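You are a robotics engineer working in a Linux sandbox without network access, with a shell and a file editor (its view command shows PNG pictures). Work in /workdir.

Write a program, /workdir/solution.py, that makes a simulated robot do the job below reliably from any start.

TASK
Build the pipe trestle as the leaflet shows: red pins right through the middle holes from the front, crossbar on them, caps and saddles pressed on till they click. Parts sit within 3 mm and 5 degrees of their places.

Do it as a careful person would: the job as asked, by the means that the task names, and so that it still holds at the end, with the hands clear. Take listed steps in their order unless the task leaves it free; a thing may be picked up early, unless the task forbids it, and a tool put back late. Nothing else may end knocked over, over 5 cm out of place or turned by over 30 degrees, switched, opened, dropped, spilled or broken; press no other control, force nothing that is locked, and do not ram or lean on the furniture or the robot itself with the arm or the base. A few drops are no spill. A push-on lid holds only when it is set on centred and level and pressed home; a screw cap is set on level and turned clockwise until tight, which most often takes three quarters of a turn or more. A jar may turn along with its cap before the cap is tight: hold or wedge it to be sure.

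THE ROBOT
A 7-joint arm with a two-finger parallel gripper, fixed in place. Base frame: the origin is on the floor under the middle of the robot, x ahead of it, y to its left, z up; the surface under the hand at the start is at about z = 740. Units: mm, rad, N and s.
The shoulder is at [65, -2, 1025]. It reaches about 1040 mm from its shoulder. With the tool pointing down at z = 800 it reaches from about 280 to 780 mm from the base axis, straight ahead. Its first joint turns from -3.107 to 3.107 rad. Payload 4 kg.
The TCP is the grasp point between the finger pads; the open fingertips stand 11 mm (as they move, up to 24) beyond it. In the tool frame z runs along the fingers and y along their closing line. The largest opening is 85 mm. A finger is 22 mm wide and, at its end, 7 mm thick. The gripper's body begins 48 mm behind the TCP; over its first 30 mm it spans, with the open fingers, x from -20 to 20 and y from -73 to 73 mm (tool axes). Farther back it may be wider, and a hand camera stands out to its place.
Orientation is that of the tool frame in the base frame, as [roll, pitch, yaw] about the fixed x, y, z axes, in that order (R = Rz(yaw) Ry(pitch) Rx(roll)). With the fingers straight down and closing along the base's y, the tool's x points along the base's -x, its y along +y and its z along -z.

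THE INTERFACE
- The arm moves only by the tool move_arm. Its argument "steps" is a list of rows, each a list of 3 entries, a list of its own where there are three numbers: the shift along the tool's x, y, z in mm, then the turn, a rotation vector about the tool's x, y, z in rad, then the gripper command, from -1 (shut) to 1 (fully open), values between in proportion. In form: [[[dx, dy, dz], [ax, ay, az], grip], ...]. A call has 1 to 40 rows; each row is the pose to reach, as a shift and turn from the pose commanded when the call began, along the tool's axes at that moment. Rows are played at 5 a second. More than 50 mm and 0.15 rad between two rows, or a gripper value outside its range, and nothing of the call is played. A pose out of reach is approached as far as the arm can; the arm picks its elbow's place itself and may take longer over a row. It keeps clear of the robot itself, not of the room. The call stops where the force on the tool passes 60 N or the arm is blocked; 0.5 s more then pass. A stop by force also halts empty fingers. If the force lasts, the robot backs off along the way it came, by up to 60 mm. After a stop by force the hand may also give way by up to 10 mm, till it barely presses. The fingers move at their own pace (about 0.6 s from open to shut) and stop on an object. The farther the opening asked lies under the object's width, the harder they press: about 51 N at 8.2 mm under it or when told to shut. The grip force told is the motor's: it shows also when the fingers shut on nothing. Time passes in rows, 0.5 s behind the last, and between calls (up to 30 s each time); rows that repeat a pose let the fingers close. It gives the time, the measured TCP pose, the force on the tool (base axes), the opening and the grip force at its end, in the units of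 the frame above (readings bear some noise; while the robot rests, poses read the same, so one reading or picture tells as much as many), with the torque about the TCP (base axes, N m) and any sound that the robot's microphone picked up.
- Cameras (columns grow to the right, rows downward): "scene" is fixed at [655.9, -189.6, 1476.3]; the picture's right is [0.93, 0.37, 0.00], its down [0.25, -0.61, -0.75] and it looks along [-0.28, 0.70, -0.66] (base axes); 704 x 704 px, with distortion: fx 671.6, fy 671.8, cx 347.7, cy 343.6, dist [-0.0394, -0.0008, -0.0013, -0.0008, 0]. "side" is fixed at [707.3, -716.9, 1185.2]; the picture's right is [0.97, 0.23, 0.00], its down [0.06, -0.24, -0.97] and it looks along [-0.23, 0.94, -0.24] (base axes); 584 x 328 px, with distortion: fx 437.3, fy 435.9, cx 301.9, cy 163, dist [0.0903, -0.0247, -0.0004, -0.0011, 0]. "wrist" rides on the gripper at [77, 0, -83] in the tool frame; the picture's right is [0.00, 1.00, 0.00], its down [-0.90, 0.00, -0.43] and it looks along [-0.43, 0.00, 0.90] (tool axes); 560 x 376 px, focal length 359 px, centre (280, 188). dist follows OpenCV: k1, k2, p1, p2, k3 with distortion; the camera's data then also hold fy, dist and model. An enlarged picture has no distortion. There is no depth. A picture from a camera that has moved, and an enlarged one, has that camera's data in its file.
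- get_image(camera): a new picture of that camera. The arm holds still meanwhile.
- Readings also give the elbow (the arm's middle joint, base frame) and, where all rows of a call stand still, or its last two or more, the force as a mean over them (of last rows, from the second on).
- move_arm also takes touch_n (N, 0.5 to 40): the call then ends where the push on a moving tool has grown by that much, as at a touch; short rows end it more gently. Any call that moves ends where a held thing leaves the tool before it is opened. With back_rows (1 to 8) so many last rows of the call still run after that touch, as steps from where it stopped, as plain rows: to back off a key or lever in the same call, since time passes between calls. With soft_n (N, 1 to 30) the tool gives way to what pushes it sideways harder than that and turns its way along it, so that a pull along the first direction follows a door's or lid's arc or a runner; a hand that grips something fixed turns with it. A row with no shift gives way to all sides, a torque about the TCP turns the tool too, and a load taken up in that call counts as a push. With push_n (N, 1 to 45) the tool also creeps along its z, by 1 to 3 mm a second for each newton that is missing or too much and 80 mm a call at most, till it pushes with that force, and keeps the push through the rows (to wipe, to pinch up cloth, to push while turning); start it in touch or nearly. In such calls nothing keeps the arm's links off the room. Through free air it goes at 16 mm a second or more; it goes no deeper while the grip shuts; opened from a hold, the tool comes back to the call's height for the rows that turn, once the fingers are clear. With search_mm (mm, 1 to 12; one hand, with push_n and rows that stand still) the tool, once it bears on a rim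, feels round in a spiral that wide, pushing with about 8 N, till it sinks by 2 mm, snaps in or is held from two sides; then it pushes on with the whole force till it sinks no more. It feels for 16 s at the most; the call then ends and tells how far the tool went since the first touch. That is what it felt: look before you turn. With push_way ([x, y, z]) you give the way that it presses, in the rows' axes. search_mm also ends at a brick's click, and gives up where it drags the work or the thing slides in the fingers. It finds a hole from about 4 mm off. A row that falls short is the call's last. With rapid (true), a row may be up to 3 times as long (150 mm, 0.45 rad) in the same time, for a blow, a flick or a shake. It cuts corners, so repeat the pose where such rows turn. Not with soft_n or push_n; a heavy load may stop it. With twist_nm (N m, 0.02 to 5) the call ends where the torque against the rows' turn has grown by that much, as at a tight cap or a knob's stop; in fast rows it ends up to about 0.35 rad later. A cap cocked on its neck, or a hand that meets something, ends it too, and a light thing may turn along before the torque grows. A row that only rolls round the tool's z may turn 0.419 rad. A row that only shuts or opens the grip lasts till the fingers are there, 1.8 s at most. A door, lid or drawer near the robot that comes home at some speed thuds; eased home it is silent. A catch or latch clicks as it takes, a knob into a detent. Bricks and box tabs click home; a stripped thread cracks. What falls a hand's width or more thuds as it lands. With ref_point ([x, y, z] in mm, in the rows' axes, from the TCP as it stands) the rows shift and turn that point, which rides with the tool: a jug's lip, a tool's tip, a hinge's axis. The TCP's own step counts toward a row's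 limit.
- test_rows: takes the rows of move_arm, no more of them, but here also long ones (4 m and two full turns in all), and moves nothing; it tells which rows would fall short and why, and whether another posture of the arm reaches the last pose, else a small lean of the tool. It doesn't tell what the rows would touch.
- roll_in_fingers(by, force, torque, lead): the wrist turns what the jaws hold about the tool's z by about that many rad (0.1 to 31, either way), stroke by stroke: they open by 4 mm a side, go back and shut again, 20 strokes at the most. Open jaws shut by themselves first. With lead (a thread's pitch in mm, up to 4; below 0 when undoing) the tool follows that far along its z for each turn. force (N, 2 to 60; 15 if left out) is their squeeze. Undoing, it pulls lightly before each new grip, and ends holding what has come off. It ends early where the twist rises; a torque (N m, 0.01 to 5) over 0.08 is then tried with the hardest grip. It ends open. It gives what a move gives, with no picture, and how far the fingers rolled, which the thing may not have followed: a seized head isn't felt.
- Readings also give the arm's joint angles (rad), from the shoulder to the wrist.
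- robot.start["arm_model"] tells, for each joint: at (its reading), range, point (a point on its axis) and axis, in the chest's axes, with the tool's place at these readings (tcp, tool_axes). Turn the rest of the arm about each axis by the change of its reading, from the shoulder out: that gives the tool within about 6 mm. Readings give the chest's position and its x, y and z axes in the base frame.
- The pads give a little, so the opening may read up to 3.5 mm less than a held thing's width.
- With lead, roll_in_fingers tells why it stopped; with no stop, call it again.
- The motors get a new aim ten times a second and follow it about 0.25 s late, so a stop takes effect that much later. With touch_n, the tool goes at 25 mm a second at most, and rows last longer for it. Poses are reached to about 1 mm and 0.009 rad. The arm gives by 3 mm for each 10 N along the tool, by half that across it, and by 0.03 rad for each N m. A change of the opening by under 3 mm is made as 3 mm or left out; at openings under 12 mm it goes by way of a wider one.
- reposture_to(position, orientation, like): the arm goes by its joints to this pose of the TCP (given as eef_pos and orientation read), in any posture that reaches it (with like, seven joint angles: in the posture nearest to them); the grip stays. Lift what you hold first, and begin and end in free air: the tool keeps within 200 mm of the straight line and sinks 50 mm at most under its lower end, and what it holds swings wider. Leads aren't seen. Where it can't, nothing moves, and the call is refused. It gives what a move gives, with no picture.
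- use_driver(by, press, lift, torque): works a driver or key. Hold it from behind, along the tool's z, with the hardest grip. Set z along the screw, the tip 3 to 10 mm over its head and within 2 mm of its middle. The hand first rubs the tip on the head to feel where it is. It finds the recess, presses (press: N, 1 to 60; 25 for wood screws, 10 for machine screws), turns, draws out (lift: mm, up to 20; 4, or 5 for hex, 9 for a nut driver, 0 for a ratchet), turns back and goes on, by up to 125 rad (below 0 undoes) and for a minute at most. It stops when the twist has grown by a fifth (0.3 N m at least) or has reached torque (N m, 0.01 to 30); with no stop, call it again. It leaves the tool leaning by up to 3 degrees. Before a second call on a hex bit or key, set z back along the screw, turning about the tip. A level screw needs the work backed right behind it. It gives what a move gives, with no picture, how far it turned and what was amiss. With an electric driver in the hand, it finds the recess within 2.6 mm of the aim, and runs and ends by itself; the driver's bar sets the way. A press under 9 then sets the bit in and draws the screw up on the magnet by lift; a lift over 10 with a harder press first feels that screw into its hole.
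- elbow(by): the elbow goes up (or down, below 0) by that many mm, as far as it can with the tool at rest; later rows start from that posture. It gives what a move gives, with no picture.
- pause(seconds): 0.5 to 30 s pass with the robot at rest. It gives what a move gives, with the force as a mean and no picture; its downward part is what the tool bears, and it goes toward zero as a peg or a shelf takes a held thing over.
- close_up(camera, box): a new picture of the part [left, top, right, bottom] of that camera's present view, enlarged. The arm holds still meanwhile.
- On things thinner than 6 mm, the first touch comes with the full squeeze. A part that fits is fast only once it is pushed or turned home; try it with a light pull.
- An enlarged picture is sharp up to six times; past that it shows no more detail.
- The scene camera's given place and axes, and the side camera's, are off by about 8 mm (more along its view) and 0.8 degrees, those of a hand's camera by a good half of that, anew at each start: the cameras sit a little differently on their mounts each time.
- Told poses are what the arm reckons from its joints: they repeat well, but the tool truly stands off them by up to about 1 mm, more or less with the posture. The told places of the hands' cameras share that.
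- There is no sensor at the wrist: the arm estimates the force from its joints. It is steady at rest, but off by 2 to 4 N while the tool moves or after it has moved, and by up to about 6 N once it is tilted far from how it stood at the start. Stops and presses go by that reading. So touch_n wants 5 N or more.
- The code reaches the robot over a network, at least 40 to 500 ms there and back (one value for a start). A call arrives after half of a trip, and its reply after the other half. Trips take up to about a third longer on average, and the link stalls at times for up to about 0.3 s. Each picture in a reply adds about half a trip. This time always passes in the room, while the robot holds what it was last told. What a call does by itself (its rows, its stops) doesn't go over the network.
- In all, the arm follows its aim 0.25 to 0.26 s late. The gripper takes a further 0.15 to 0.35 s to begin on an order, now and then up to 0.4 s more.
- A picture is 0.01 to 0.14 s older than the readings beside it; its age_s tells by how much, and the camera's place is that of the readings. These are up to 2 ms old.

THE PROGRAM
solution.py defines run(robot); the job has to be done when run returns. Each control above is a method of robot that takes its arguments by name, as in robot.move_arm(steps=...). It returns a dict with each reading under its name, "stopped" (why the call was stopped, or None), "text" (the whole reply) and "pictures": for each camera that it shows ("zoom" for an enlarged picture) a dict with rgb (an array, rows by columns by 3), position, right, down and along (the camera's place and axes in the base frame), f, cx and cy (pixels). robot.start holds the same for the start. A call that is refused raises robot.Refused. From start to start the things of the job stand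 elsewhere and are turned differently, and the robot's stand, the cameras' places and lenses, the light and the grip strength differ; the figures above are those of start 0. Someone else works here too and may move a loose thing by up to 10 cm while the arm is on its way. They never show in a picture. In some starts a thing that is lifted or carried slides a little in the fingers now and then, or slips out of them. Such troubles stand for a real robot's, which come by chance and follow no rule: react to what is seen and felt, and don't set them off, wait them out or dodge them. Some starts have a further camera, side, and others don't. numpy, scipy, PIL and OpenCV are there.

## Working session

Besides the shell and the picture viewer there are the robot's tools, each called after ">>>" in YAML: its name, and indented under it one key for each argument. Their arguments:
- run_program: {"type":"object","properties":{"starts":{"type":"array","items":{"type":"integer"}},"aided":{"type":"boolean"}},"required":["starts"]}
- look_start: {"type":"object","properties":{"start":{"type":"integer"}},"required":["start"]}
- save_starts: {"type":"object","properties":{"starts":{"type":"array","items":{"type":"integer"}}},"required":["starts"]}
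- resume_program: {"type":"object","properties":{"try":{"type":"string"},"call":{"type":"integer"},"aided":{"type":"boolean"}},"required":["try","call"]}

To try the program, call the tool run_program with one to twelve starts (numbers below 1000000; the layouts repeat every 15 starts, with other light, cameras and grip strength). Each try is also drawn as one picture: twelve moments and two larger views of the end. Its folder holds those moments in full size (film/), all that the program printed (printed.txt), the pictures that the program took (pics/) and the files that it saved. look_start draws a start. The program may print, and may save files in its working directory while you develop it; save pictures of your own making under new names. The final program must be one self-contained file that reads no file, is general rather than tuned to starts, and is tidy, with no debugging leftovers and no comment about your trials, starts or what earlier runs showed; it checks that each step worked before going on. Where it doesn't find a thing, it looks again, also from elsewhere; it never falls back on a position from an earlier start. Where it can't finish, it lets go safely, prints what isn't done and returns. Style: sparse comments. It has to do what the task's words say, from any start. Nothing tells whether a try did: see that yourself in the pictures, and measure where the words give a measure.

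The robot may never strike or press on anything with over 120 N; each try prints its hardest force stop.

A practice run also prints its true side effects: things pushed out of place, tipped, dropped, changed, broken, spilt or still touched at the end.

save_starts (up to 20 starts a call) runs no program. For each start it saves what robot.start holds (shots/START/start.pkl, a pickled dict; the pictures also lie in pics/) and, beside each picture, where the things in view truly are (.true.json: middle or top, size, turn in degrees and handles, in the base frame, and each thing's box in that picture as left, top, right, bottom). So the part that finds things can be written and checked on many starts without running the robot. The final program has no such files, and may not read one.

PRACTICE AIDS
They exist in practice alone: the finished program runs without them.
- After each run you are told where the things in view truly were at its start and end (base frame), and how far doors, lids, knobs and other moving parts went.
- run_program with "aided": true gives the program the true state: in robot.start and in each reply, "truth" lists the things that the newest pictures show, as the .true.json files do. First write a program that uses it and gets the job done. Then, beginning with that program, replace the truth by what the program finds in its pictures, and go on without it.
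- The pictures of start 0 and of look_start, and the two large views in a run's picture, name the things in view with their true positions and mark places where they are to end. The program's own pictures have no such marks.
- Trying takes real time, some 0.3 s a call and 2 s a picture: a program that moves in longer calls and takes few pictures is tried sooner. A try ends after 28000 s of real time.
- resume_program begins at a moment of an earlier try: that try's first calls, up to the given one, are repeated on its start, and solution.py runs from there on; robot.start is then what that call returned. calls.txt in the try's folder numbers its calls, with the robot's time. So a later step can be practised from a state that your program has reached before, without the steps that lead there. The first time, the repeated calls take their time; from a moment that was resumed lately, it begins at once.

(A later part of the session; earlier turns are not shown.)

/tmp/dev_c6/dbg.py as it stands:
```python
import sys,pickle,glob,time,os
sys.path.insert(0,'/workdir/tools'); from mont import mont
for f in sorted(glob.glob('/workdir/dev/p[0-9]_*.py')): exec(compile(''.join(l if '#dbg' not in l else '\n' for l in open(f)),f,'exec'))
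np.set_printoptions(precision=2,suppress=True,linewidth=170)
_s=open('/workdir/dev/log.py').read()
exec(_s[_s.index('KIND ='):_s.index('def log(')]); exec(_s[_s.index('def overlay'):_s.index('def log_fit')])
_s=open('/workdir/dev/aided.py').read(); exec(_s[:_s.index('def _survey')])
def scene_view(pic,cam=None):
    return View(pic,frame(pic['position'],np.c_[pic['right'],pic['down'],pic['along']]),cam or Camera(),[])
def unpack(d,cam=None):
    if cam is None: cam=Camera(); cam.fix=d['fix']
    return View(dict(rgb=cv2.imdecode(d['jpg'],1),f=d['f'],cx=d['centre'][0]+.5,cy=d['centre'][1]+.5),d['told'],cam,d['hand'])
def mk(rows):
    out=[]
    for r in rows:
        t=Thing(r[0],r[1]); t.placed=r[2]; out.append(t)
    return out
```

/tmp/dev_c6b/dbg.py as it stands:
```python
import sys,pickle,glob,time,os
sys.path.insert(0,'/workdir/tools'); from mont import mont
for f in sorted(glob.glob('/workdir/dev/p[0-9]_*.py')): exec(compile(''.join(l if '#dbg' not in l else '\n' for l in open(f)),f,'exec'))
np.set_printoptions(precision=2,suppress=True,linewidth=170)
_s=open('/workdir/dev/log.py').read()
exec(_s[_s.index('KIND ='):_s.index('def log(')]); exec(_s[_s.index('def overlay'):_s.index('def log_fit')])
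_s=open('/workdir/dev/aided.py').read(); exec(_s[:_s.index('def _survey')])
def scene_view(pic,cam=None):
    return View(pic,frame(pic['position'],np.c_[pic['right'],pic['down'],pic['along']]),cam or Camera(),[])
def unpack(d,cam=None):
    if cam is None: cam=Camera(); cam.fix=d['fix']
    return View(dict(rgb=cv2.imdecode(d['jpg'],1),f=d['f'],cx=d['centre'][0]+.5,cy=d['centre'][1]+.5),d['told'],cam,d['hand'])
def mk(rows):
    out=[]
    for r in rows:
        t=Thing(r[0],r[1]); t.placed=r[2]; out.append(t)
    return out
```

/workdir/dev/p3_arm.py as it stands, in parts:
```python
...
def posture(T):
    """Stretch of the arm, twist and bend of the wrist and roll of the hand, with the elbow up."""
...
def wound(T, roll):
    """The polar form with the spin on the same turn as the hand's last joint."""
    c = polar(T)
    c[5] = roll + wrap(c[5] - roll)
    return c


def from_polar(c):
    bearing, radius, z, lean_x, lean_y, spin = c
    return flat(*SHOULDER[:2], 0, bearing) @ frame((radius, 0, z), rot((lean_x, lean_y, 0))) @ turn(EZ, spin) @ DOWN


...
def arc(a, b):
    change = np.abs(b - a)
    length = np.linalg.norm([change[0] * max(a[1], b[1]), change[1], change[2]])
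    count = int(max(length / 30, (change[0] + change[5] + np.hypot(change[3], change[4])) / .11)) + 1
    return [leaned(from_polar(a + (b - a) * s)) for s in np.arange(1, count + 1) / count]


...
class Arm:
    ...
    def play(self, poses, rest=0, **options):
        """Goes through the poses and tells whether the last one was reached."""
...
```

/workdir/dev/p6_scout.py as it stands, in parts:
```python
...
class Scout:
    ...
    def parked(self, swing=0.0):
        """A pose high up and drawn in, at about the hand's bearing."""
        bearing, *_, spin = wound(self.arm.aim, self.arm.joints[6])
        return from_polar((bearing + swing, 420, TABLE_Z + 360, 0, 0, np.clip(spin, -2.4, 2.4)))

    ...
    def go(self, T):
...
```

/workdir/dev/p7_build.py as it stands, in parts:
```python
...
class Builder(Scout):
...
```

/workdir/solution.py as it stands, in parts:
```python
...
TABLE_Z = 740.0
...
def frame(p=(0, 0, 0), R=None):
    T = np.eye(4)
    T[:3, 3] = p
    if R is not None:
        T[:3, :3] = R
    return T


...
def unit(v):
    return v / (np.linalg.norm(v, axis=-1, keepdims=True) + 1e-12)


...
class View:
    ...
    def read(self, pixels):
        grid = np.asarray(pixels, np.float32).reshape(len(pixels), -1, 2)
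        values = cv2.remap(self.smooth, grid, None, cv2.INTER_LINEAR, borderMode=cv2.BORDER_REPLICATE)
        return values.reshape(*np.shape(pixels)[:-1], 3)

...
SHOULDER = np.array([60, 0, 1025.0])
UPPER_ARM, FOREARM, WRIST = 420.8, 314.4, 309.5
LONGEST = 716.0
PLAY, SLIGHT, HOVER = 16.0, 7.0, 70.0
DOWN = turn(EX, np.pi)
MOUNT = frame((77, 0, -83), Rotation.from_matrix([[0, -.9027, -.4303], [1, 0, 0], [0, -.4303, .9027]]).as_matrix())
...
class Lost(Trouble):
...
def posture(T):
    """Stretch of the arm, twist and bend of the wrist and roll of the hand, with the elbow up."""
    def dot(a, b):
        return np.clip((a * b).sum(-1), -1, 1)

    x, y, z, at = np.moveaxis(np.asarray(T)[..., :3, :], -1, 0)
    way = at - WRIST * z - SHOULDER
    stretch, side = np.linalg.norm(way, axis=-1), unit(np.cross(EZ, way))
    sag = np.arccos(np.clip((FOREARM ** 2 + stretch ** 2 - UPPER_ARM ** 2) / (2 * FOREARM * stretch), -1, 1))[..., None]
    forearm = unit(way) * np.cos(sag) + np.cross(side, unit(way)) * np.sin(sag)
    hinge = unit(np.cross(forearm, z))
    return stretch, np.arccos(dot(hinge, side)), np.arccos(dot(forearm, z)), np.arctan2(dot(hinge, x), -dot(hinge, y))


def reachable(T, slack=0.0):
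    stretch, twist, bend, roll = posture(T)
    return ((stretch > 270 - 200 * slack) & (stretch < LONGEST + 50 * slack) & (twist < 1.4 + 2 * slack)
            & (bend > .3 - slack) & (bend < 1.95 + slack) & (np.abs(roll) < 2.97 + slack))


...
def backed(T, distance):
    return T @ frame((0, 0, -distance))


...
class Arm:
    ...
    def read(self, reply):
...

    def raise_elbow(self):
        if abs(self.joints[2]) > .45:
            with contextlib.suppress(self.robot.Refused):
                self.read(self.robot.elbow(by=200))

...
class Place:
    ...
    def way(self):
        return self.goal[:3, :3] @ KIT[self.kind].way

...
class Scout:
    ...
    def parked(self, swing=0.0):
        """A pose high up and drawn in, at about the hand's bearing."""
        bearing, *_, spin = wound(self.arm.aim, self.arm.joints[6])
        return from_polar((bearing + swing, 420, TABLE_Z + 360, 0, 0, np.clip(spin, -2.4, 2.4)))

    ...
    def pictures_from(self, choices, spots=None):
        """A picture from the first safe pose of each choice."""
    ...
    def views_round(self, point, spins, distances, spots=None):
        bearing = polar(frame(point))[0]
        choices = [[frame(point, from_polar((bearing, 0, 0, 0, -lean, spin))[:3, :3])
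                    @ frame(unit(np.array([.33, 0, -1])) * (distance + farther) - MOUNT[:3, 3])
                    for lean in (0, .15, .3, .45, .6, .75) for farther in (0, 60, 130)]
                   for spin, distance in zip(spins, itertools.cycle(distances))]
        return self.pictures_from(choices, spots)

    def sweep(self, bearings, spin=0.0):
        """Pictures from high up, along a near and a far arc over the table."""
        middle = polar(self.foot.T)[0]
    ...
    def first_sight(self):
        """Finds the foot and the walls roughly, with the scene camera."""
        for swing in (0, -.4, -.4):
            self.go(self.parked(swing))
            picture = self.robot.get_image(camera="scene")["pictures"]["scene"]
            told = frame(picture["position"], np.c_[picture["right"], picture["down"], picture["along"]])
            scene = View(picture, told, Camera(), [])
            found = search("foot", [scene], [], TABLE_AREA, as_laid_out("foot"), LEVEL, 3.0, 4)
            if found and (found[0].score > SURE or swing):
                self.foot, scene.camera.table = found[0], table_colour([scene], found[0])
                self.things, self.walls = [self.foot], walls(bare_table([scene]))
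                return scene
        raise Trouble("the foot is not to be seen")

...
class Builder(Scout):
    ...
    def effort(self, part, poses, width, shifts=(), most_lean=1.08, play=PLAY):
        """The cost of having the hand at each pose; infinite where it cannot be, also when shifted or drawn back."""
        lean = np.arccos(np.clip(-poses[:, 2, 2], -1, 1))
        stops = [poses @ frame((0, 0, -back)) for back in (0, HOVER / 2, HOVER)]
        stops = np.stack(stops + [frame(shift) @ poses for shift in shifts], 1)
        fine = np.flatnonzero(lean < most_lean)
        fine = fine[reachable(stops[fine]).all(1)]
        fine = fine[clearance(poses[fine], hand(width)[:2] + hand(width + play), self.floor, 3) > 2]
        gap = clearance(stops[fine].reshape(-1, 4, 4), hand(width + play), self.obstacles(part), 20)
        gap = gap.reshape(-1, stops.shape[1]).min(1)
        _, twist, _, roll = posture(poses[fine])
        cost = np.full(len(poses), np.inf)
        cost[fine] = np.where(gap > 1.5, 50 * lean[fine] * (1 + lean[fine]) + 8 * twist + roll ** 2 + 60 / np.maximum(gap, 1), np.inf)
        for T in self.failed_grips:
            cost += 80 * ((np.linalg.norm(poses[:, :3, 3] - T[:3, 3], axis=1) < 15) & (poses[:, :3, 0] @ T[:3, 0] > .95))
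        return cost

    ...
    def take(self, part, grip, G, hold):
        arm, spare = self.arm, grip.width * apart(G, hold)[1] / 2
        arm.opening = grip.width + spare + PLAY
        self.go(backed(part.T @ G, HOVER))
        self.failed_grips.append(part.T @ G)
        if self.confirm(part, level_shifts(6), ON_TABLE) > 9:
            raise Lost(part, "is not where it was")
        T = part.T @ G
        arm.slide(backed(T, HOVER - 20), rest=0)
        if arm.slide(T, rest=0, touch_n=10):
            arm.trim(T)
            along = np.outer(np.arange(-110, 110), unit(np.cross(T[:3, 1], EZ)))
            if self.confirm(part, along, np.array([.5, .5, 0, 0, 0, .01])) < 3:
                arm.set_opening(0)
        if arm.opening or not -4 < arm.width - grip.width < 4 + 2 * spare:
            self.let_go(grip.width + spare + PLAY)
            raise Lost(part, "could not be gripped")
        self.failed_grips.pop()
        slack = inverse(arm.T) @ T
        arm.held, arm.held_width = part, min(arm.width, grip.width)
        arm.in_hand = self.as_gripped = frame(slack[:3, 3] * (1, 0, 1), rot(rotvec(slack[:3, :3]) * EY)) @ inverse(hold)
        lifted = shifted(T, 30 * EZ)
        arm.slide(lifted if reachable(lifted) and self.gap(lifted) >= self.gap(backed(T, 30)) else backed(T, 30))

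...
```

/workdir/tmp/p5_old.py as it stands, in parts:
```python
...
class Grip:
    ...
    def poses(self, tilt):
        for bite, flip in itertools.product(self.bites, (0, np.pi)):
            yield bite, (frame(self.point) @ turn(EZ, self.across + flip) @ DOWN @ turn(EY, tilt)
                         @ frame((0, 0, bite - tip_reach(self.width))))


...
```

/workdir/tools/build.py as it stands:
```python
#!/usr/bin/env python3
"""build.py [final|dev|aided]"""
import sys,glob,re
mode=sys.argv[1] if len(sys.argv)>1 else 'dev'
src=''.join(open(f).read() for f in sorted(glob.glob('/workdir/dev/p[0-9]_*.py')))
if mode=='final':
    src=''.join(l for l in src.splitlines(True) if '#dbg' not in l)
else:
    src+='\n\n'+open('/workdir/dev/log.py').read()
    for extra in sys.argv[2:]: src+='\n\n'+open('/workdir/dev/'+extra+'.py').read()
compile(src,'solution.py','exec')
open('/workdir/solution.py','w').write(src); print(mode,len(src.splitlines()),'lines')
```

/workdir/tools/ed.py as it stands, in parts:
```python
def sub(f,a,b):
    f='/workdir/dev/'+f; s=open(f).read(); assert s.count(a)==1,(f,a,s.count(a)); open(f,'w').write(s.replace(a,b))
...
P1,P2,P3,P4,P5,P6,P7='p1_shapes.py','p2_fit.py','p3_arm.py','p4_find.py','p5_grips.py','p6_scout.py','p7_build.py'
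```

```bash
cd /workdir && n=$(grep -n "swung too far" runs/019_start111/log.txt | head -1 | cut -d: -f1); sed -n "$((n-26)),$((n+3))p" runs/019_start111/log.txt | cut -c1-220;  n=$(grep -n "does not sit right" runs/019_start111/log.txt | head -1 | cut -d: -f1); sed -n "$((n-18)),$((n+3))p" runs/019_start111/log.txt | cut -c1-220; grep -E "in place|study#" runs/019_start111/log.txt | cut -c1-200
```

```text
[86]   mv t=166 22 [513.4 184.1 923.9] err [-0.2 -1.   0.4] [ 3. -0. -2.] F [-0.  0.  0.] w 33.50 j3,7 -0.02 0.82   
[87]   mv t=168 6 [512.9 184.9 842.6] err [-0.7 -0.2 -0.2] [ 3. -0. -4.] F [-1.  1.  1.] w 33.50 j3,7 -0.02 0.81   
[88] fit#16 pin (523.6 214.1 755.0) yaw -20.5 tilt 0.0 sc 0.95 ev 47 
[88] fit#17 pin (523.6 214.1 755.0) yaw -20.5 tilt 0.0 sc 0.95 ev 47 
[89]   mv t=169 2 [512.  184.6 822.5] err [-0.7 -0.4 -0.3] [ 3. -0. -1.] F [-0. -0.  0.] w 33.50 j3,7 -0.02 0.81   
[90]   mv t=172 4 [512.3 184.8 772. ] err [-0.4 -0.2 -0.8] [ 3. -0. -1.] F [-1.  0.  0.] w 33.50 j3,7 -0.02 0.81 {'touch_n': 10}  
[91]   mv t=173 4 [512.5 184.8 772.4] err [-0.2 -0.2 -0.4] [ 3. -0. -1.] F [-1.  0.  0.] w 33.50 j3,7 -0.02 0.81   
[92] fit#18 pin (523.4 213.9 755.0) yaw -20.6 tilt 0.0 sc 0.93 ev 46 
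[92] fit#19 pin (523.4 213.8 755.0) yaw -20.6 tilt 0.0 sc 0.93 ev 46 
[93]   mv t=175 3 [512.5 184.8 772.3] err [-0.2 -0.2 -0.5] [ 3. -0. -1.] F [-1. -0.  0.] w 17.60 j3,7 -0.02 0.81   
[94]   mv t=176 4 [512.6 184.7 802.7] err [-0.1 -0.3 -0.1] [ 3. -0. -1.] F [-1.  0. -2.] w 17.60 j3,7 -0.03 0.81   
[95]   mv t=179 11 [514.5 287.6 821.5] err [-0.1 -0.   0.1] [ 0. -1.  5.] F [ 0. -1.  0.] w 17.60 j3,7 -0.23 1.42   
[96]   mv t=184 22 [468.6 461.2 976. ] err [ 0.  -0.1  0.2] [-4. -4. -3.] F [-1. -0. -1.] w 17.60 j3,7 -0.55 2.72   
[97]   mv t=186 4 [468.7 461.  975.6] err [ 0.1 -0.3 -0.2] [-3. -4. -4.] F [-0. -0. -1.] w 17.60 j3,7 -0.55 2.72   
[98] fit#20 post (457.4 436.6 837.0) yaw 131.3 tilt 0.0 sc 0.96 ev 59 
[100]   mv t=190 11 [531.  505.4 863.7] err [-0.2 -0.6 -0.3] [ 0.  0. -1.] F [-1.  1. -0.] w 17.60 j3,7 -0.37 2.86   
[101] fit#21 pin (510.0 481.8 846.5) yaw 131.2 tilt 11.4 sc 0.85 ev 20 
[101] hold sunk pin shift [ 0.01 -0.42  0.35] turn [0. 0. 0.] sc 0.85 ev 20
[101] hold swung pin shift [ 0.5  -0.44 -0.19] turn [0. 0. 0.] sc 0.86 ev 21
[101] hold swung pin shift [ 0.41 -0.43  1.68] turn [ 0.   -3.21 -0.  ] sc 0.93 ev 24
[101] hold swung pin shift [ 0.18 -0.43  2.1 ] turn [-0.   -3.53  0.  ] sc 0.91 ev 23
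[101] hold swung pin shift [-0.25 -0.43  2.87] turn [ 0.   -4.11 -0.  ] sc 0.91 ev 22
[101] hold swung pin shift [-2.3  -0.47  6.38] turn [-0.   -6.79 -0.  ] sc 0.85 ev 18
[101] hold swung pin shift [-3.47 -0.42  8.38] turn [ 0.   -8.47  0.  ] sc 0.75 ev 14
[101] hold swung pin shift [-4.51 -0.87 15.37] turn [ -0.   -26.22   0.  ] sc 0.62 ev 5
[101] hold chosen pin shift [ 0.41 -0.43  1.68] turn [ 0.   -3.21 -0.  ] sc 0.62 ev 5
[101] !! trouble left pin the pin has swung too far in the fingers
[102]   mv t=195 22 [613.4 279.5 989. ] err [-0.9 -0.4  0. ] [ 7. -2. -3.] F [ 1. -0. -1.] w 17.60 j3,7 -0.20 1.51   
[103]   mv t=200 22 [596.5  27.5 930.2] err [-0.9 -0.3  0.5] [1. 0. 1.] F [ 0.  0. -1.] w 17.60 j3,7 0.23 0.12   
[104]   mv t=202 7 [597.   27.3 810.9] err [-0.4 -0.5 -0.3] [1. 1. 1.] F [ 1. -0. -1.] w 17.60 j3,7 0.18 0.15   
[176]   mv t=331 5 [363.  614.5 865.9] err [1.  0.4 0.2] [-0. -1.  2.] F [ 0.  1. -0.] w 17.60 j3,7 -0.24 2.76 {'touch_n': 8}  
[176] left right pin -3.02 [ 2.03  2.26 -0.23] F [ 0.2  1.1 -0.5]
[177]   mv t=333 3 [362.6 614.2 865.4] err [ 0.6  0.1 -0.3] [-2.  0.  1.] F [-0. -0. -1.] w 29.20 j3,7 -0.24 2.75   
[178]   mv t=334 5 [364.6 603.9 909.1] err [ 0.5  0.2 -0. ] [ 1. -2.  1.] F [ 0.  1. -0.] w 29.20 j3,7 -0.25 2.76   
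[179]   mv t=336 5 [419.1 613.  900.5] err [ 0.4 -0.1 -0.4] [ 1. -2.  1.] F [-1.  0.  1.] w 29.20 j3,7 -0.26 2.82   
[180] fit#44 pin (339.4 599.3 844.9) yaw 130.5 tilt 0.2 sc 1.00 ev 37 
[180] !! misfit right pin short 7.28 aside 2.21 askew 0.82 score 1.00 clicked False
[181]   mv t=341 22 [393.5 626.4 950.8] err [-0.1  0.9 -0.1] [-5. -1.  7.] F [ 1.  1. -2.] w 0.00 j3,7 0.13 0.86   
[182]   mv t=345 17 [379.2 632.9 898.7] err [0.9 0.4 0.1] [-2. -1.  1.] F [ 1. -1. -1.] w 0.00 j3,7 0.35 -0.31   
[183]   mv t=347 8 [382.2 635.8 863.5] err [ 0.6  0.4 -0.4] [-2. -1.  1.] F [-2.  1. -0.] w 0.00 j3,7 0.34 -0.30 {'touch_n': 10}  
[184]   mv t=349 4 [382.2 635.8 863.9] err [ 0.6  0.4 -0. ] [-2. -1.  1.] F [-2.  1. -0.] w 0.00 j3,7 0.34 -0.30   
[185]   mv t=351 7 [372.1 626.  866.1] err [2.7 1.4 2.2] [ 5. -6.  0.] F [4. 3. 1.] w 0.00 j3,7 0.34 -0.30 {'touch_n': 8}  
[185] pushed right pin clicks 0 F [3.5 2.8 1.1]
[186]   mv t=352 3 [379.4 634.4 861.5] err [-2.2 -1.  -2.4] [-4.  7.  3.] F [-0. -0. -0.] w 0.00 j3,7 0.33 -0.30   
[187]   mv t=353 4 [377.9 632.2 898.5] err [-0.4 -0.3 -0.1] [ 1. -1.  3.] F [-1. -1. -1.] w 0.00 j3,7 0.34 -0.31   
[188]   mv t=356 10 [306.5 656.  901.7] err [-0.2 -0.5  0.1] [ 1. -1.  3.] F [-1. -1.  0.] w 0.00 j3,7 0.32 -0.43   
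[189] fit#45 pin (334.4 594.6 847.1) yaw 131.7 tilt 0.1 sc 0.35 ev -10 
[189] !! misfit right pin short 0.37 aside 0.51 askew 0.47 score 0.35 clicked False
[189] !! trouble right pin the pin does not sit right
[190]   mv t=361 22 [344.7 570.5 970.2] err [-0.2  0.2 -0.2] [ 3. -2.  1.] F [-1. -1. -1.] w 85.20 j3,7 0.64 -2.05   
[191]   mv t=362 4 [344.7 570.4 970.6] err [-0.2  0.1  0.2] [ 3. -2.  5.] F [-1. -1. -1.] w 85.20 j3,7 0.64 -2.05   
[194]   mv t=368 18 [344.7 571.7 971.1] err [-0.1 -0.2  0.6] [-2. -5. -0.] F [-1.  1. -2.] w 85.20 j3,7 0.30 -0.64   
[116] study#1 pin [603.  29. 749.] -> pin (631.1 29.6 749.0) yaw -86.9 tilt 0.0 sc 0.78 ev 81 
[205] in place? pin (333.7 594.7 846.1) yaw 133.0 tilt 4.1 sc 0.95 ev 79 short -0.11 aside 3.04 askew 0.08
[205] study#2 pin [355. 612. 847.] -> pin (333.7 594.7 846.1) yaw 133.0 tilt 4.1 sc 0.95 ev 79 
[300] study#3 cap [508. 345. 750.] -> None 
[309] in place? cap (319.1 584.7 922.6) yaw 131.4 tilt 19.0 sc 0.34 ev -35 short 2.68 aside 9.92 askew 0.33
[309] study#4 cap [326. 586. 910.] -> cap (319.1 584.7 922.6) yaw 131.4 tilt 19.0 sc 0.34 ev -35 
[333] study#5 cap [436. 279. 754.] -> cap (437.6 280.5 753.9) yaw 8.7 tilt 63.8 sc 0.81 ev 77 
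[410] study#6 saddle [630. 360. 756.] -> saddle (630.1 360.7 755.5) yaw -57.9 tilt 0.0 sc 0.83 ev 164 
```

```bash
cd /workdir && cat > dev/masttest.py <<'P'

def _run(robot):
    b = Builder(robot); arm = b.arm
    a = wound(arm.aim, arm.joints[6]); c = a.copy(); c[0] = 1.15
    print("away", arm.play(arc(a, c), 3), np.round(arm.joints, 2))
    b.go(b.parked())
    for radius, lean in ((470, .3), (420, 0), (380, 0)):
        for bearing in (1.2, 1.35, 1.5, 1.62, 1.75, 1.2):
            T = from_polar((bearing, radius, 1100, 0, -lean, 0 if lean else 1.5))
            ok = arm.play(arc(wound(arm.aim, arm.joints[6]), wound(T, posture(T)[3])), 3)
            print(radius, bearing, ok, np.round(arm.joints, 2))
P
python3 tools/build.py dev masttest
```

```text
dev 1875 lines
```

>>> run_program:
  starts: [110,170]
  aided: true

```text
start 110: the program ran to its end; ended at 49 s after 20 calls; force stops 0; side effects: none; picture: runs/021_start110/film.png
truly, at the start (base frame, mm): trestle foot middle [516.0, 384.0, 767.0], turned -109.0 degrees; sleeved crossbar middle [256.0, 499.0, 758.0], turned 180.0 degrees; trestle post middle [308.0, 658.0, 825.0], turned -166.0 degrees; locking pin middle [571.0, 146.0, 755.0], turned -42.0 degrees; trestle post middle [192.0, 682.0, 825.0], turned 22.0 degrees; locking pin middle [615.0, 105.0, 755.0], turned -42.0 degrees; post cap middle [680.0, 286.0, 750.0], turned 119.0 degrees; pipe saddle middle [720.0, 345.0, 755.0], turned -37.0 degrees; post cap middle [642.0, 242.0, 750.0], turned -67.0 degrees; pipe saddle middle [803.0, 308.0, 755.0], turned -68.0 degrees
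truly, at the end (base frame, mm): trestle foot middle [516.0, 384.0, 767.0], turned -109.0 degrees; sleeved crossbar middle [256.0, 499.0, 758.0], turned 180.0 degrees; trestle post middle [308.0, 658.0, 825.0], turned -166.0 degrees; locking pin middle [571.0, 146.0, 755.0], turned -42.0 degrees; trestle post middle [192.0, 682.0, 825.0], turned 22.0 degrees; locking pin middle [615.0, 105.0, 755.0], turned -42.0 degrees; post cap middle [680.0, 286.0, 750.0], turned 119.0 degrees; pipe saddle middle [720.0, 345.0, 755.0], turned -37.0 degrees; post cap middle [642.0, 242.0, 750.0], turned -67.0 degrees; pipe saddle middle [803.0, 308.0, 755.0], turned -68.0 degrees
away True [ 1.3   0.15  0.18  1.61 -0.03  1.39  1.55]
470 1.2 True [ 1.48  0.16  0.35  1.56 -0.08  1.13  0.08]
470 1.35 True [ 1.62  0.16  0.33  1.56 -0.07  1.13  0.07]
470 1.5 True [ 1.7   0.16  0.24  1.56 -0.05  1.13  0.04]
470 1.62 False [ 1.64  0.16  0.11  1.56 -0.02  1.13  0.02]
470 1.75 False [ 1.5   0.17 -0.2   1.55  0.05  1.13 -0.05]
470 1.2 True [ 1.17  0.17 -0.01  1.55 -0.01  1.13  0.02]
420 1.2 True [ 1.06  0.26 -0.18  1.38  0.05  1.5   1.45]
420 1.35 True [ 1.16  0.27 -0.26  1.38  0.07  1.5   1.43]
420 1.5 True [ 1.26  0.28 -0.33  1.37  0.09  1.5   1.41]
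420 1.62 True [ 1.34  0.28 -0.39  1.37  0.11  1.51  1.4 ]
420 1.75 True [ 1.45  0.29 -0.41  1.37  0.11  1.5   1.39]
420 1.2 True [ 1.04  0.26 -0.22  1.38  0.05  1.5   1.44]
380 1.2 True [ 1.01  0.17 -0.22  1.5   0.04  1.47  1.46]
380 1.35 True [ 1.1   0.18 -0.3   1.5   0.05  1.47  1.44]
380 1.5 True [ 1.25  0.18 -0.31  1.5   0.06  1.47  1.44]
380 1.62 True [ 1.32  0.18 -0.37  1.5   0.07  1.47  1.43]
380 1.75 True [ 1.39  0.19 -0.44  1.5   0.08  1.47  1.41]
380 1.2 True [ 1.02  0.17 -0.22  1.51  0.04  1.47  1.46]

start 170: the program ran to its end; ended at 42 s after 20 calls; force stops 0; side effects: none; picture: runs/021_start170/film.png
truly, at the start (base frame, mm): trestle foot middle [516.0, 384.0, 767.0], turned -109.0 degrees; sleeved crossbar middle [256.0, 499.0, 758.0], turned 180.0 degrees; trestle post middle [308.0, 658.0, 825.0], turned -166.0 degrees; locking pin middle [571.0, 146.0, 755.0], turned -42.0 degrees; trestle post middle [192.0, 682.0, 825.0], turned 22.0 degrees; locking pin middle [615.0, 105.0, 755.0], turned -42.0 degrees; post cap middle [680.0, 286.0, 750.0], turned 119.0 degrees; pipe saddle middle [720.0, 345.0, 755.0], turned -37.0 degrees; post cap middle [642.0, 242.0, 750.0], turned -67.0 degrees; pipe saddle middle [803.0, 308.0, 755.0], turned -68.0 degrees
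truly, at the end (base frame, mm): trestle foot middle [516.0, 384.0, 767.0], turned -109.0 degrees; sleeved crossbar middle [256.0, 499.0, 758.0], turned 180.0 degrees; trestle post middle [308.0, 658.0, 825.0], turned -166.0 degrees; locking pin middle [571.0, 146.0, 755.0], turned -42.0 degrees; trestle post middle [192.0, 682.0, 825.0], turned 22.0 degrees; locking pin middle [615.0, 105.0, 755.0], turned -42.0 degrees; post cap middle [680.0, 286.0, 750.0], turned 119.0 degrees; pipe saddle middle [720.0, 345.0, 755.0], turned -37.0 degrees; post cap middle [642.0, 242.0, 750.0], turned -67.0 degrees; pipe saddle middle [803.0, 308.0, 755.0], turned -68.0 degrees
away True [ 1.27  0.14  0.15  1.59 -0.02  1.41  1.6 ]
470 1.2 True [ 1.46  0.16  0.32  1.56 -0.07  1.13  0.07]
470 1.35 True [ 1.61  0.16  0.31  1.56 -0.07  1.13  0.06]
470 1.5 False [ 1.64  0.16  0.26  1.56 -0.05  1.13  0.05]
470 1.62 False [ 1.55  0.16  0.02  1.56 -0.    1.13  0.01]
470 1.75 False [ 1.55  0.16  0.02  1.56 -0.    1.13  0.  ]
470 1.2 True [ 1.31  0.16  0.14  1.56 -0.04  1.13  0.04]
420 1.2 True [ 1.17  0.26 -0.04  1.38  0.01  1.5   1.49]
420 1.35 True [ 1.26  0.26 -0.11  1.38  0.03  1.5   1.47]
420 1.5 True [ 1.39  0.26 -0.14  1.38  0.04  1.5   1.46]
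420 1.62 True [ 1.46  0.27 -0.21  1.38  0.05  1.5   1.45]
420 1.75 True [ 1.54  0.27 -0.28  1.38  0.07  1.51  1.43]
420 1.2 True [ 1.17  0.26 -0.03  1.38  0.    1.5   1.5 ]
380 1.2 True [ 1.16  0.16 -0.04  1.51  0.01  1.47  1.49]
380 1.35 True [ 1.24  0.17 -0.13  1.5   0.02  1.47  1.48]
380 1.5 True [ 1.32  0.17 -0.21  1.5   0.04  1.47  1.47]
380 1.62 True [ 1.39  0.17 -0.27  1.5   0.04  1.48  1.45]
380 1.75 False [ 1.35  0.18 -0.36  1.5   0.06  1.48  1.44]
380 1.2 True [ 1.05  0.16 -0.18  1.51  0.03  1.47  1.47]
```

```bash
cd /workdir && grep -E "stopped" runs/021_start1*/log.txt | cut -c1-330; grep -h "hardest press" runs/0*/log.txt | wc -l;  grep -l "robot's body" runs/0*/log.txt
```

```text
runs/021_start110/log.txt:[6]   mv t=15 5 [  69.9  468.4 1100.2] err [33.  -1.   0.2] [ -3.  -3. -68.] F [-2.  0. -2.] w 85.20 j3,7 0.11 0.02  stopped in row 3: the arm was blocked (forearm on the robot's body); the commanded pose is now the measured one the forearm leant on something, up to 63 N | hardest press of base, trunk o
runs/021_start110/log.txt:[7]   mv t=18 7 [  16.4  467.  1100.9] err [40.2  4.5  0.9] [  0.  -8. -91.] F [-4. -2. -1.] w 85.20 j3,7 -0.20 -0.05  stopped in row 4: the arm was blocked (forearm on the robot's body); the commanded pose is now the measured one the forearm leant on something, up to 66 N | hardest press of base, trunk
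runs/021_start170/log.txt:[5]   mv t=12 6 [ 129.6  464.8 1099.8] err [36.4 -4.  -0.2] [  2.  -2. -76.] F [ 1. -2.  1.] w 85.20 j3,7 0.26 0.05  stopped in row 3: the arm was blocked (arm near the robot's body); the commanded pose is now the measured one stops so far: 1 | stopped in row 3: the arm was blocked (arm near the robot's
runs/021_start170/log.txt:[6]   mv t=14 7 [  78.6  469.7 1099.7] err [41.7  0.3 -0.3] [  2.  -2. -86.] F [-1. -3.  1.] w 85.20 j3,7 0.02 0.01  stopped in row 4: the arm was blocked (arm near the robot's body); the commanded pose is now the measured one stops so far: 2 | stopped in row 4: the arm was blocked (arm near the robot's
runs/021_start170/log.txt:[7]   mv t=15 7 [  78.   469.5 1099.6] err [101.8   7.   -0.4] [   2.   -1. -218.] F [-0. -1.  2.] w 85.20 j3,7 0.02 0.01  stopped in row 2: the arm was blocked (arm near the robot's body); the commanded pose is now the measured one stops so far: 3 | stopped in row 2: the arm was blocked (arm near the r
runs/021_start170/log.txt:[19]   mv t=40 5 [  30.2  378.8 1100.3] err [37.9  4.9  0.3] [  -1.    3. -100.] F [ 1.  1. -0.] w 85.20 j3,7 -0.36 1.44  stopped in row 2: the arm was blocked (arm near the robot's body); the commanded pose is now the measured one stops so far: 4 | stopped in row 2: the arm was blocked (arm near the ro
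332
runs/019_start110/log.txt
runs/021_start110/log.txt
runs/021_start170/log.txt
```

```bash
cd /workdir && cp -r dev /tmp/dev_c7 && cat tools/ed.py && cat > /tmp/e5.py <<'P'
exec(open('/workdir/tools/ed.py').read())
sub(P3, '''LONGEST = 716.0
''', '''LONGEST = 716.0
MAST_HEAD, MAST_ROOM = np.array([-20, 157, 1530.0]), 160.0
''')
sub(P3, '''    """Stretch of the arm, twist and bend of the wrist and roll of the hand, with the elbow up."""''',
 '''    """With the elbow up: the arm's stretch, the wrist's twist and bend, the hand's roll and the room to the stand's mast."""''')
sub(P3, '''    return stretch, np.arccos(dot(hinge, side)), np.arccos(dot(forearm, z)), np.arctan2(dot(hinge, x), -dot(hinge, y))
''', '''    head = MAST_HEAD - SHOULDER - way
    room = np.linalg.norm(head - forearm * np.clip((head * forearm).sum(-1, keepdims=True), -FOREARM, 0), axis=-1)
    room = np.minimum(room, MAST_ROOM + 300 * (1.65 - np.arctan2(way[..., 1], way[..., 0])))
    return stretch, np.arccos(dot(hinge, side)), np.arccos(dot(forearm, z)), np.arctan2(dot(hinge, x), -dot(hinge, y)), room
''')
sub(P3, '''    stretch, twist, bend, roll = posture(T)
''', '''    stretch, twist, bend, roll, room = posture(T)
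''')
sub(P3, '''(np.abs(roll) < 2.97 + slack))''', '''(np.abs(roll) < 2.97 + slack)
            & (room > MAST_ROOM - 80 * min(slack, .2)))''')
sub(P3, '''    def raise_elbow(self):
''', '''    def leave_mast(self):
        """Swings away from the mast without rising toward its head."""
        here = wound(self.aim, self.joints[6])
        if here[0] > 1.1 and posture(self.aim)[4] < MAST_ROOM:
            self.play(arc(here, np.r_[1.1, here[1:]]), 3)

    def raise_elbow(self):
''')
sub(P6, '''        return from_polar((bearing + swing, 420,''', '''        return from_polar((min(bearing, 1.1) + swing, 420,''')
sub(P6, '''        for swing in (0, -.4, -.4):
''', '''        self.arm.leave_mast()
        for swing in (0, -.4, -.4):
''')
sub(P6, '''        choices = [[frame(point, from_polar((bearing, 0, 0, 0, -lean, spin))[:3, :3])
                    @ frame(unit(np.array([.33, 0, -1])) * (distance + farther) - MOUNT[:3, 3])
                    for lean in (0, .15, .3, .45, .6, .75) for farther in (0, 60, 130)]
''', '''        choices = [[frame(point, from_polar((bearing, 0, 0, aside, -lean, spin))[:3, :3])
                    @ frame(unit(np.array([.33, 0, -1])) * (distance + farther) - MOUNT[:3, 3])
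                    for aside in (0, .2, .4, -.2) for lean in (0, .15, .3, .45, .6, .75) for farther in (0, 60, 130)]
''')
sub(P6, '''        return self.pictures_from(
            [from_polar((middle + bearing * less, radius * nearer, TABLE_Z + 360, 0, -lean, spin))
             for less in (1, .8, .6) for nearer in (1, .85)]
''', '''        return self.pictures_from(
            [from_polar((middle + bearing * less - 360 * aside / radius, radius * nearer, TABLE_Z + 360, aside, -lean, spin))
             for less in (1, .8, .6) for aside in (0, .15, .3) for nearer in (1, .85)]
''')
sub(P7, '''        _, twist, _, roll = posture(poses[fine])''', '''        _, twist, _, roll, _ = posture(poses[fine])''')
sub(P7, '''        self.go(backed(part.T @ G, HOVER))
        self.failed_grips.append(part.T @ G)
''', '''        self.failed_grips.append(part.T @ G)
        self.go(backed(part.T @ G, HOVER))
''')
P
python3 /tmp/e5.py && python3 tools/build.py dev && cat > /tmp/t13.py <<'P'
import sys,os; os.chdir('/tmp'); 
exec(open('/workdir/solution.py').read())
for aside in (0,.2):
    T=from_polar((1.5,470,1100,aside,-.3,0)); print(aside,T[:3,2], T[:3,3]-WRIST*T[:3,2], posture(T))
for b in (.8,1.0,1.1,1.2,1.3,1.4,1.5,1.6):
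    print(b,[[int(posture(from_polar((b,r,z,0,0,0)))[4]) for r in (380,420,500,600)] for z in (800,900,1000,1100,1200)])
P
python3 /tmp/t13.py; cat /tmp/t8.py | head -60
```

```text
def sub(f,a,b):
    f='/workdir/dev/'+f; s=open(f).read(); assert s.count(a)==1,(f,a,s.count(a)); open(f,'w').write(s.replace(a,b))
def between(f,a,b,new):
    f='/workdir/dev/'+f; s=open(f).read(); i=s.index(a); j=s.index(b,i) if b else len(s); open(f,'w').write(s[:i]+new+s[j:])
P1,P2,P3,P4,P5,P6,P7='p1_shapes.py','p2_fit.py','p3_arm.py','p4_find.py','p5_grips.py','p6_scout.py','p7_build.py'
dev 1874 lines
0 [ 0.02  0.29 -0.96] [  86.78  377.59 1395.68] (np.float64(529.8028433140697), np.float64(1.4897435437772834e-06), np.float64(1.1281316528331704), np.float64(-1.5867791224374152e-16), np.float64(135.58803317661176))
0.2 [-0.17  0.31 -0.94] [ 147.24  373.91 1389.6 ] (np.float64(529.4855671215815), np.float64(0.2649270378080598), np.float64(1.1551970185524751), np.float64(0.23448968230135295), np.float64(150.8072613181763))
0.8 [[278, 296, 340, 410], [218, 238, 287, 367], [194, 209, 255, 345], [189, 199, 246, 359], [190, 203, 265, 405]]
1.0 [[251, 269, 313, 355], [196, 213, 260, 339], [179, 188, 229, 317], [177, 181, 220, 331], [174, 184, 239, 355]]
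1.1 [[237, 255, 299, 324], [185, 201, 246, 324], [171, 178, 216, 304], [170, 172, 208, 318], [164, 174, 225, 324]]
1.2 [[224, 242, 286, 294], [174, 188, 233, 294], [163, 168, 203, 290], [161, 164, 195, 294], [153, 163, 212, 294]]
1.3 [[211, 229, 265, 265], [163, 176, 220, 265], [156, 158, 191, 265], [152, 155, 183, 265], [141, 151, 200, 265]]
1.4 [[199, 217, 235, 235], [152, 165, 208, 235], [149, 148, 179, 235], [142, 145, 171, 235], [128, 139, 187, 235]]
1.5 [[188, 204, 204, 204], [143, 154, 197, 204], [142, 140, 168, 204], [133, 135, 160, 204], [115, 126, 176, 204]]
1.6 [[174, 174, 174, 174], [134, 144, 174, 174], [136, 132, 158, 174], [123, 126, 150, 174], [102, 114, 166, 174]]
exec(open('/workdir/dev/dbg.py').read()); exec(open('/workdir/tools/layouts.py').read())
import collections
rng=np.random.default_rng(int(sys.argv[1])); N=int(sys.argv[2])
res=collections.defaultdict(collections.Counter); ims=[]
for d in open('/tmp/scans.txt').read().split()[int(sys.argv[1])::2]:
    b,P,views=builder_from('/workdir/'+d+'/scan1.pkl')
    im=np.zeros((110*4,165*4,3),np.uint8)
    px=lambda p:(int((1000-p[1])*.4),int((1050-p[0])*.4))
    for p in GRID[b.bare]: cv2.circle(im,px(p),3,(0,60,0),-1)
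    for t in b.things:
        for T,box in t.solids(): cv2.fillConvexPoly(im,cv2.convexHull(np.array([px(p) for p in carry(T,corners(box))])),(120,120,120))
    for place in P:
        part=b.choose(place); home=part.T
        for trial in range(N if part.kind in sys.argv[3] else 0):
            while True:
                p=part.middle[:2]*0+ (lambda s:carry(home,part.shape.middle)[:2]*s+place.goal[:2,3]*(1-s))(rng.random())+rng.normal(size=2)*90
                R=rot(EZ*rng.uniform(0,6.3))@part.shape.rests[rng.integers(len(part.shape.rests)) if part.kind not in('post','pin') else 1]
                ok=False
                for fl in (0,PLATE_TOP):
                    part.T=part.shape.resting(R,p,fl+.01)
                    g=clearance([frame()],part.solids(),b.obstacles(part))[0]
                    on=hidden(np.array([[*p,TABLE_Z]]),np.r_[p,3000],b.foot.solids())[0]
                    if g>-.5 and (on if fl else b.bare[np.linalg.norm(GRID[:,:2]-p,axis=1).argmin()]): ok=True;break
                if ok: break
            try:
                r='plan' if b.plan(part,place) else None
                if not r:
                    grip,G,hold=b.awkward_grip(part)
                    rests=[rest for rest in b.resting_places(part) if np.allclose(*rest)]
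                    costs=b.effort(part,np.array([shifted(T@hold,3*EZ) for T,_ in rests]).reshape(-1,4,4),grip.width)
                    r='awk' if np.isfinite(costs).any() else 'noroom'
            except Trouble: r='none'
            res[part.kind][r]+=1
            col=dict(plan=(0,200,0),awk=(0,220,255),noroom=(255,0,255),none=(0,0,255))[r]
            if r=='plan': cv2.circle(im,px(p),2,col,-1)
            else:
                for T,box in part.solids(): cv2.polylines(im,[cv2.convexHull(np.array([px(q) for q in carry(T,corners(box))]))],True,col)
                cv2.putText(im,part.kind[:3]+'%.0f'%np.degrees(np.arccos(np.clip(R[2,2],-1,1))),px(p+15),0,.35,col)
        part.T=place.goal; part.placed=True; place.part=part
    ims.append(im)
ims+=[ims[0]*0]*(-len(ims)%3)
cv2.imwrite('/tmp/mc%s.png'%sys.argv[1],np.vstack([np.hstack(ims[k:k+3]) for k in range(0,len(ims),3)]))
for k,v in res.items(): print(k,dict(v))
```

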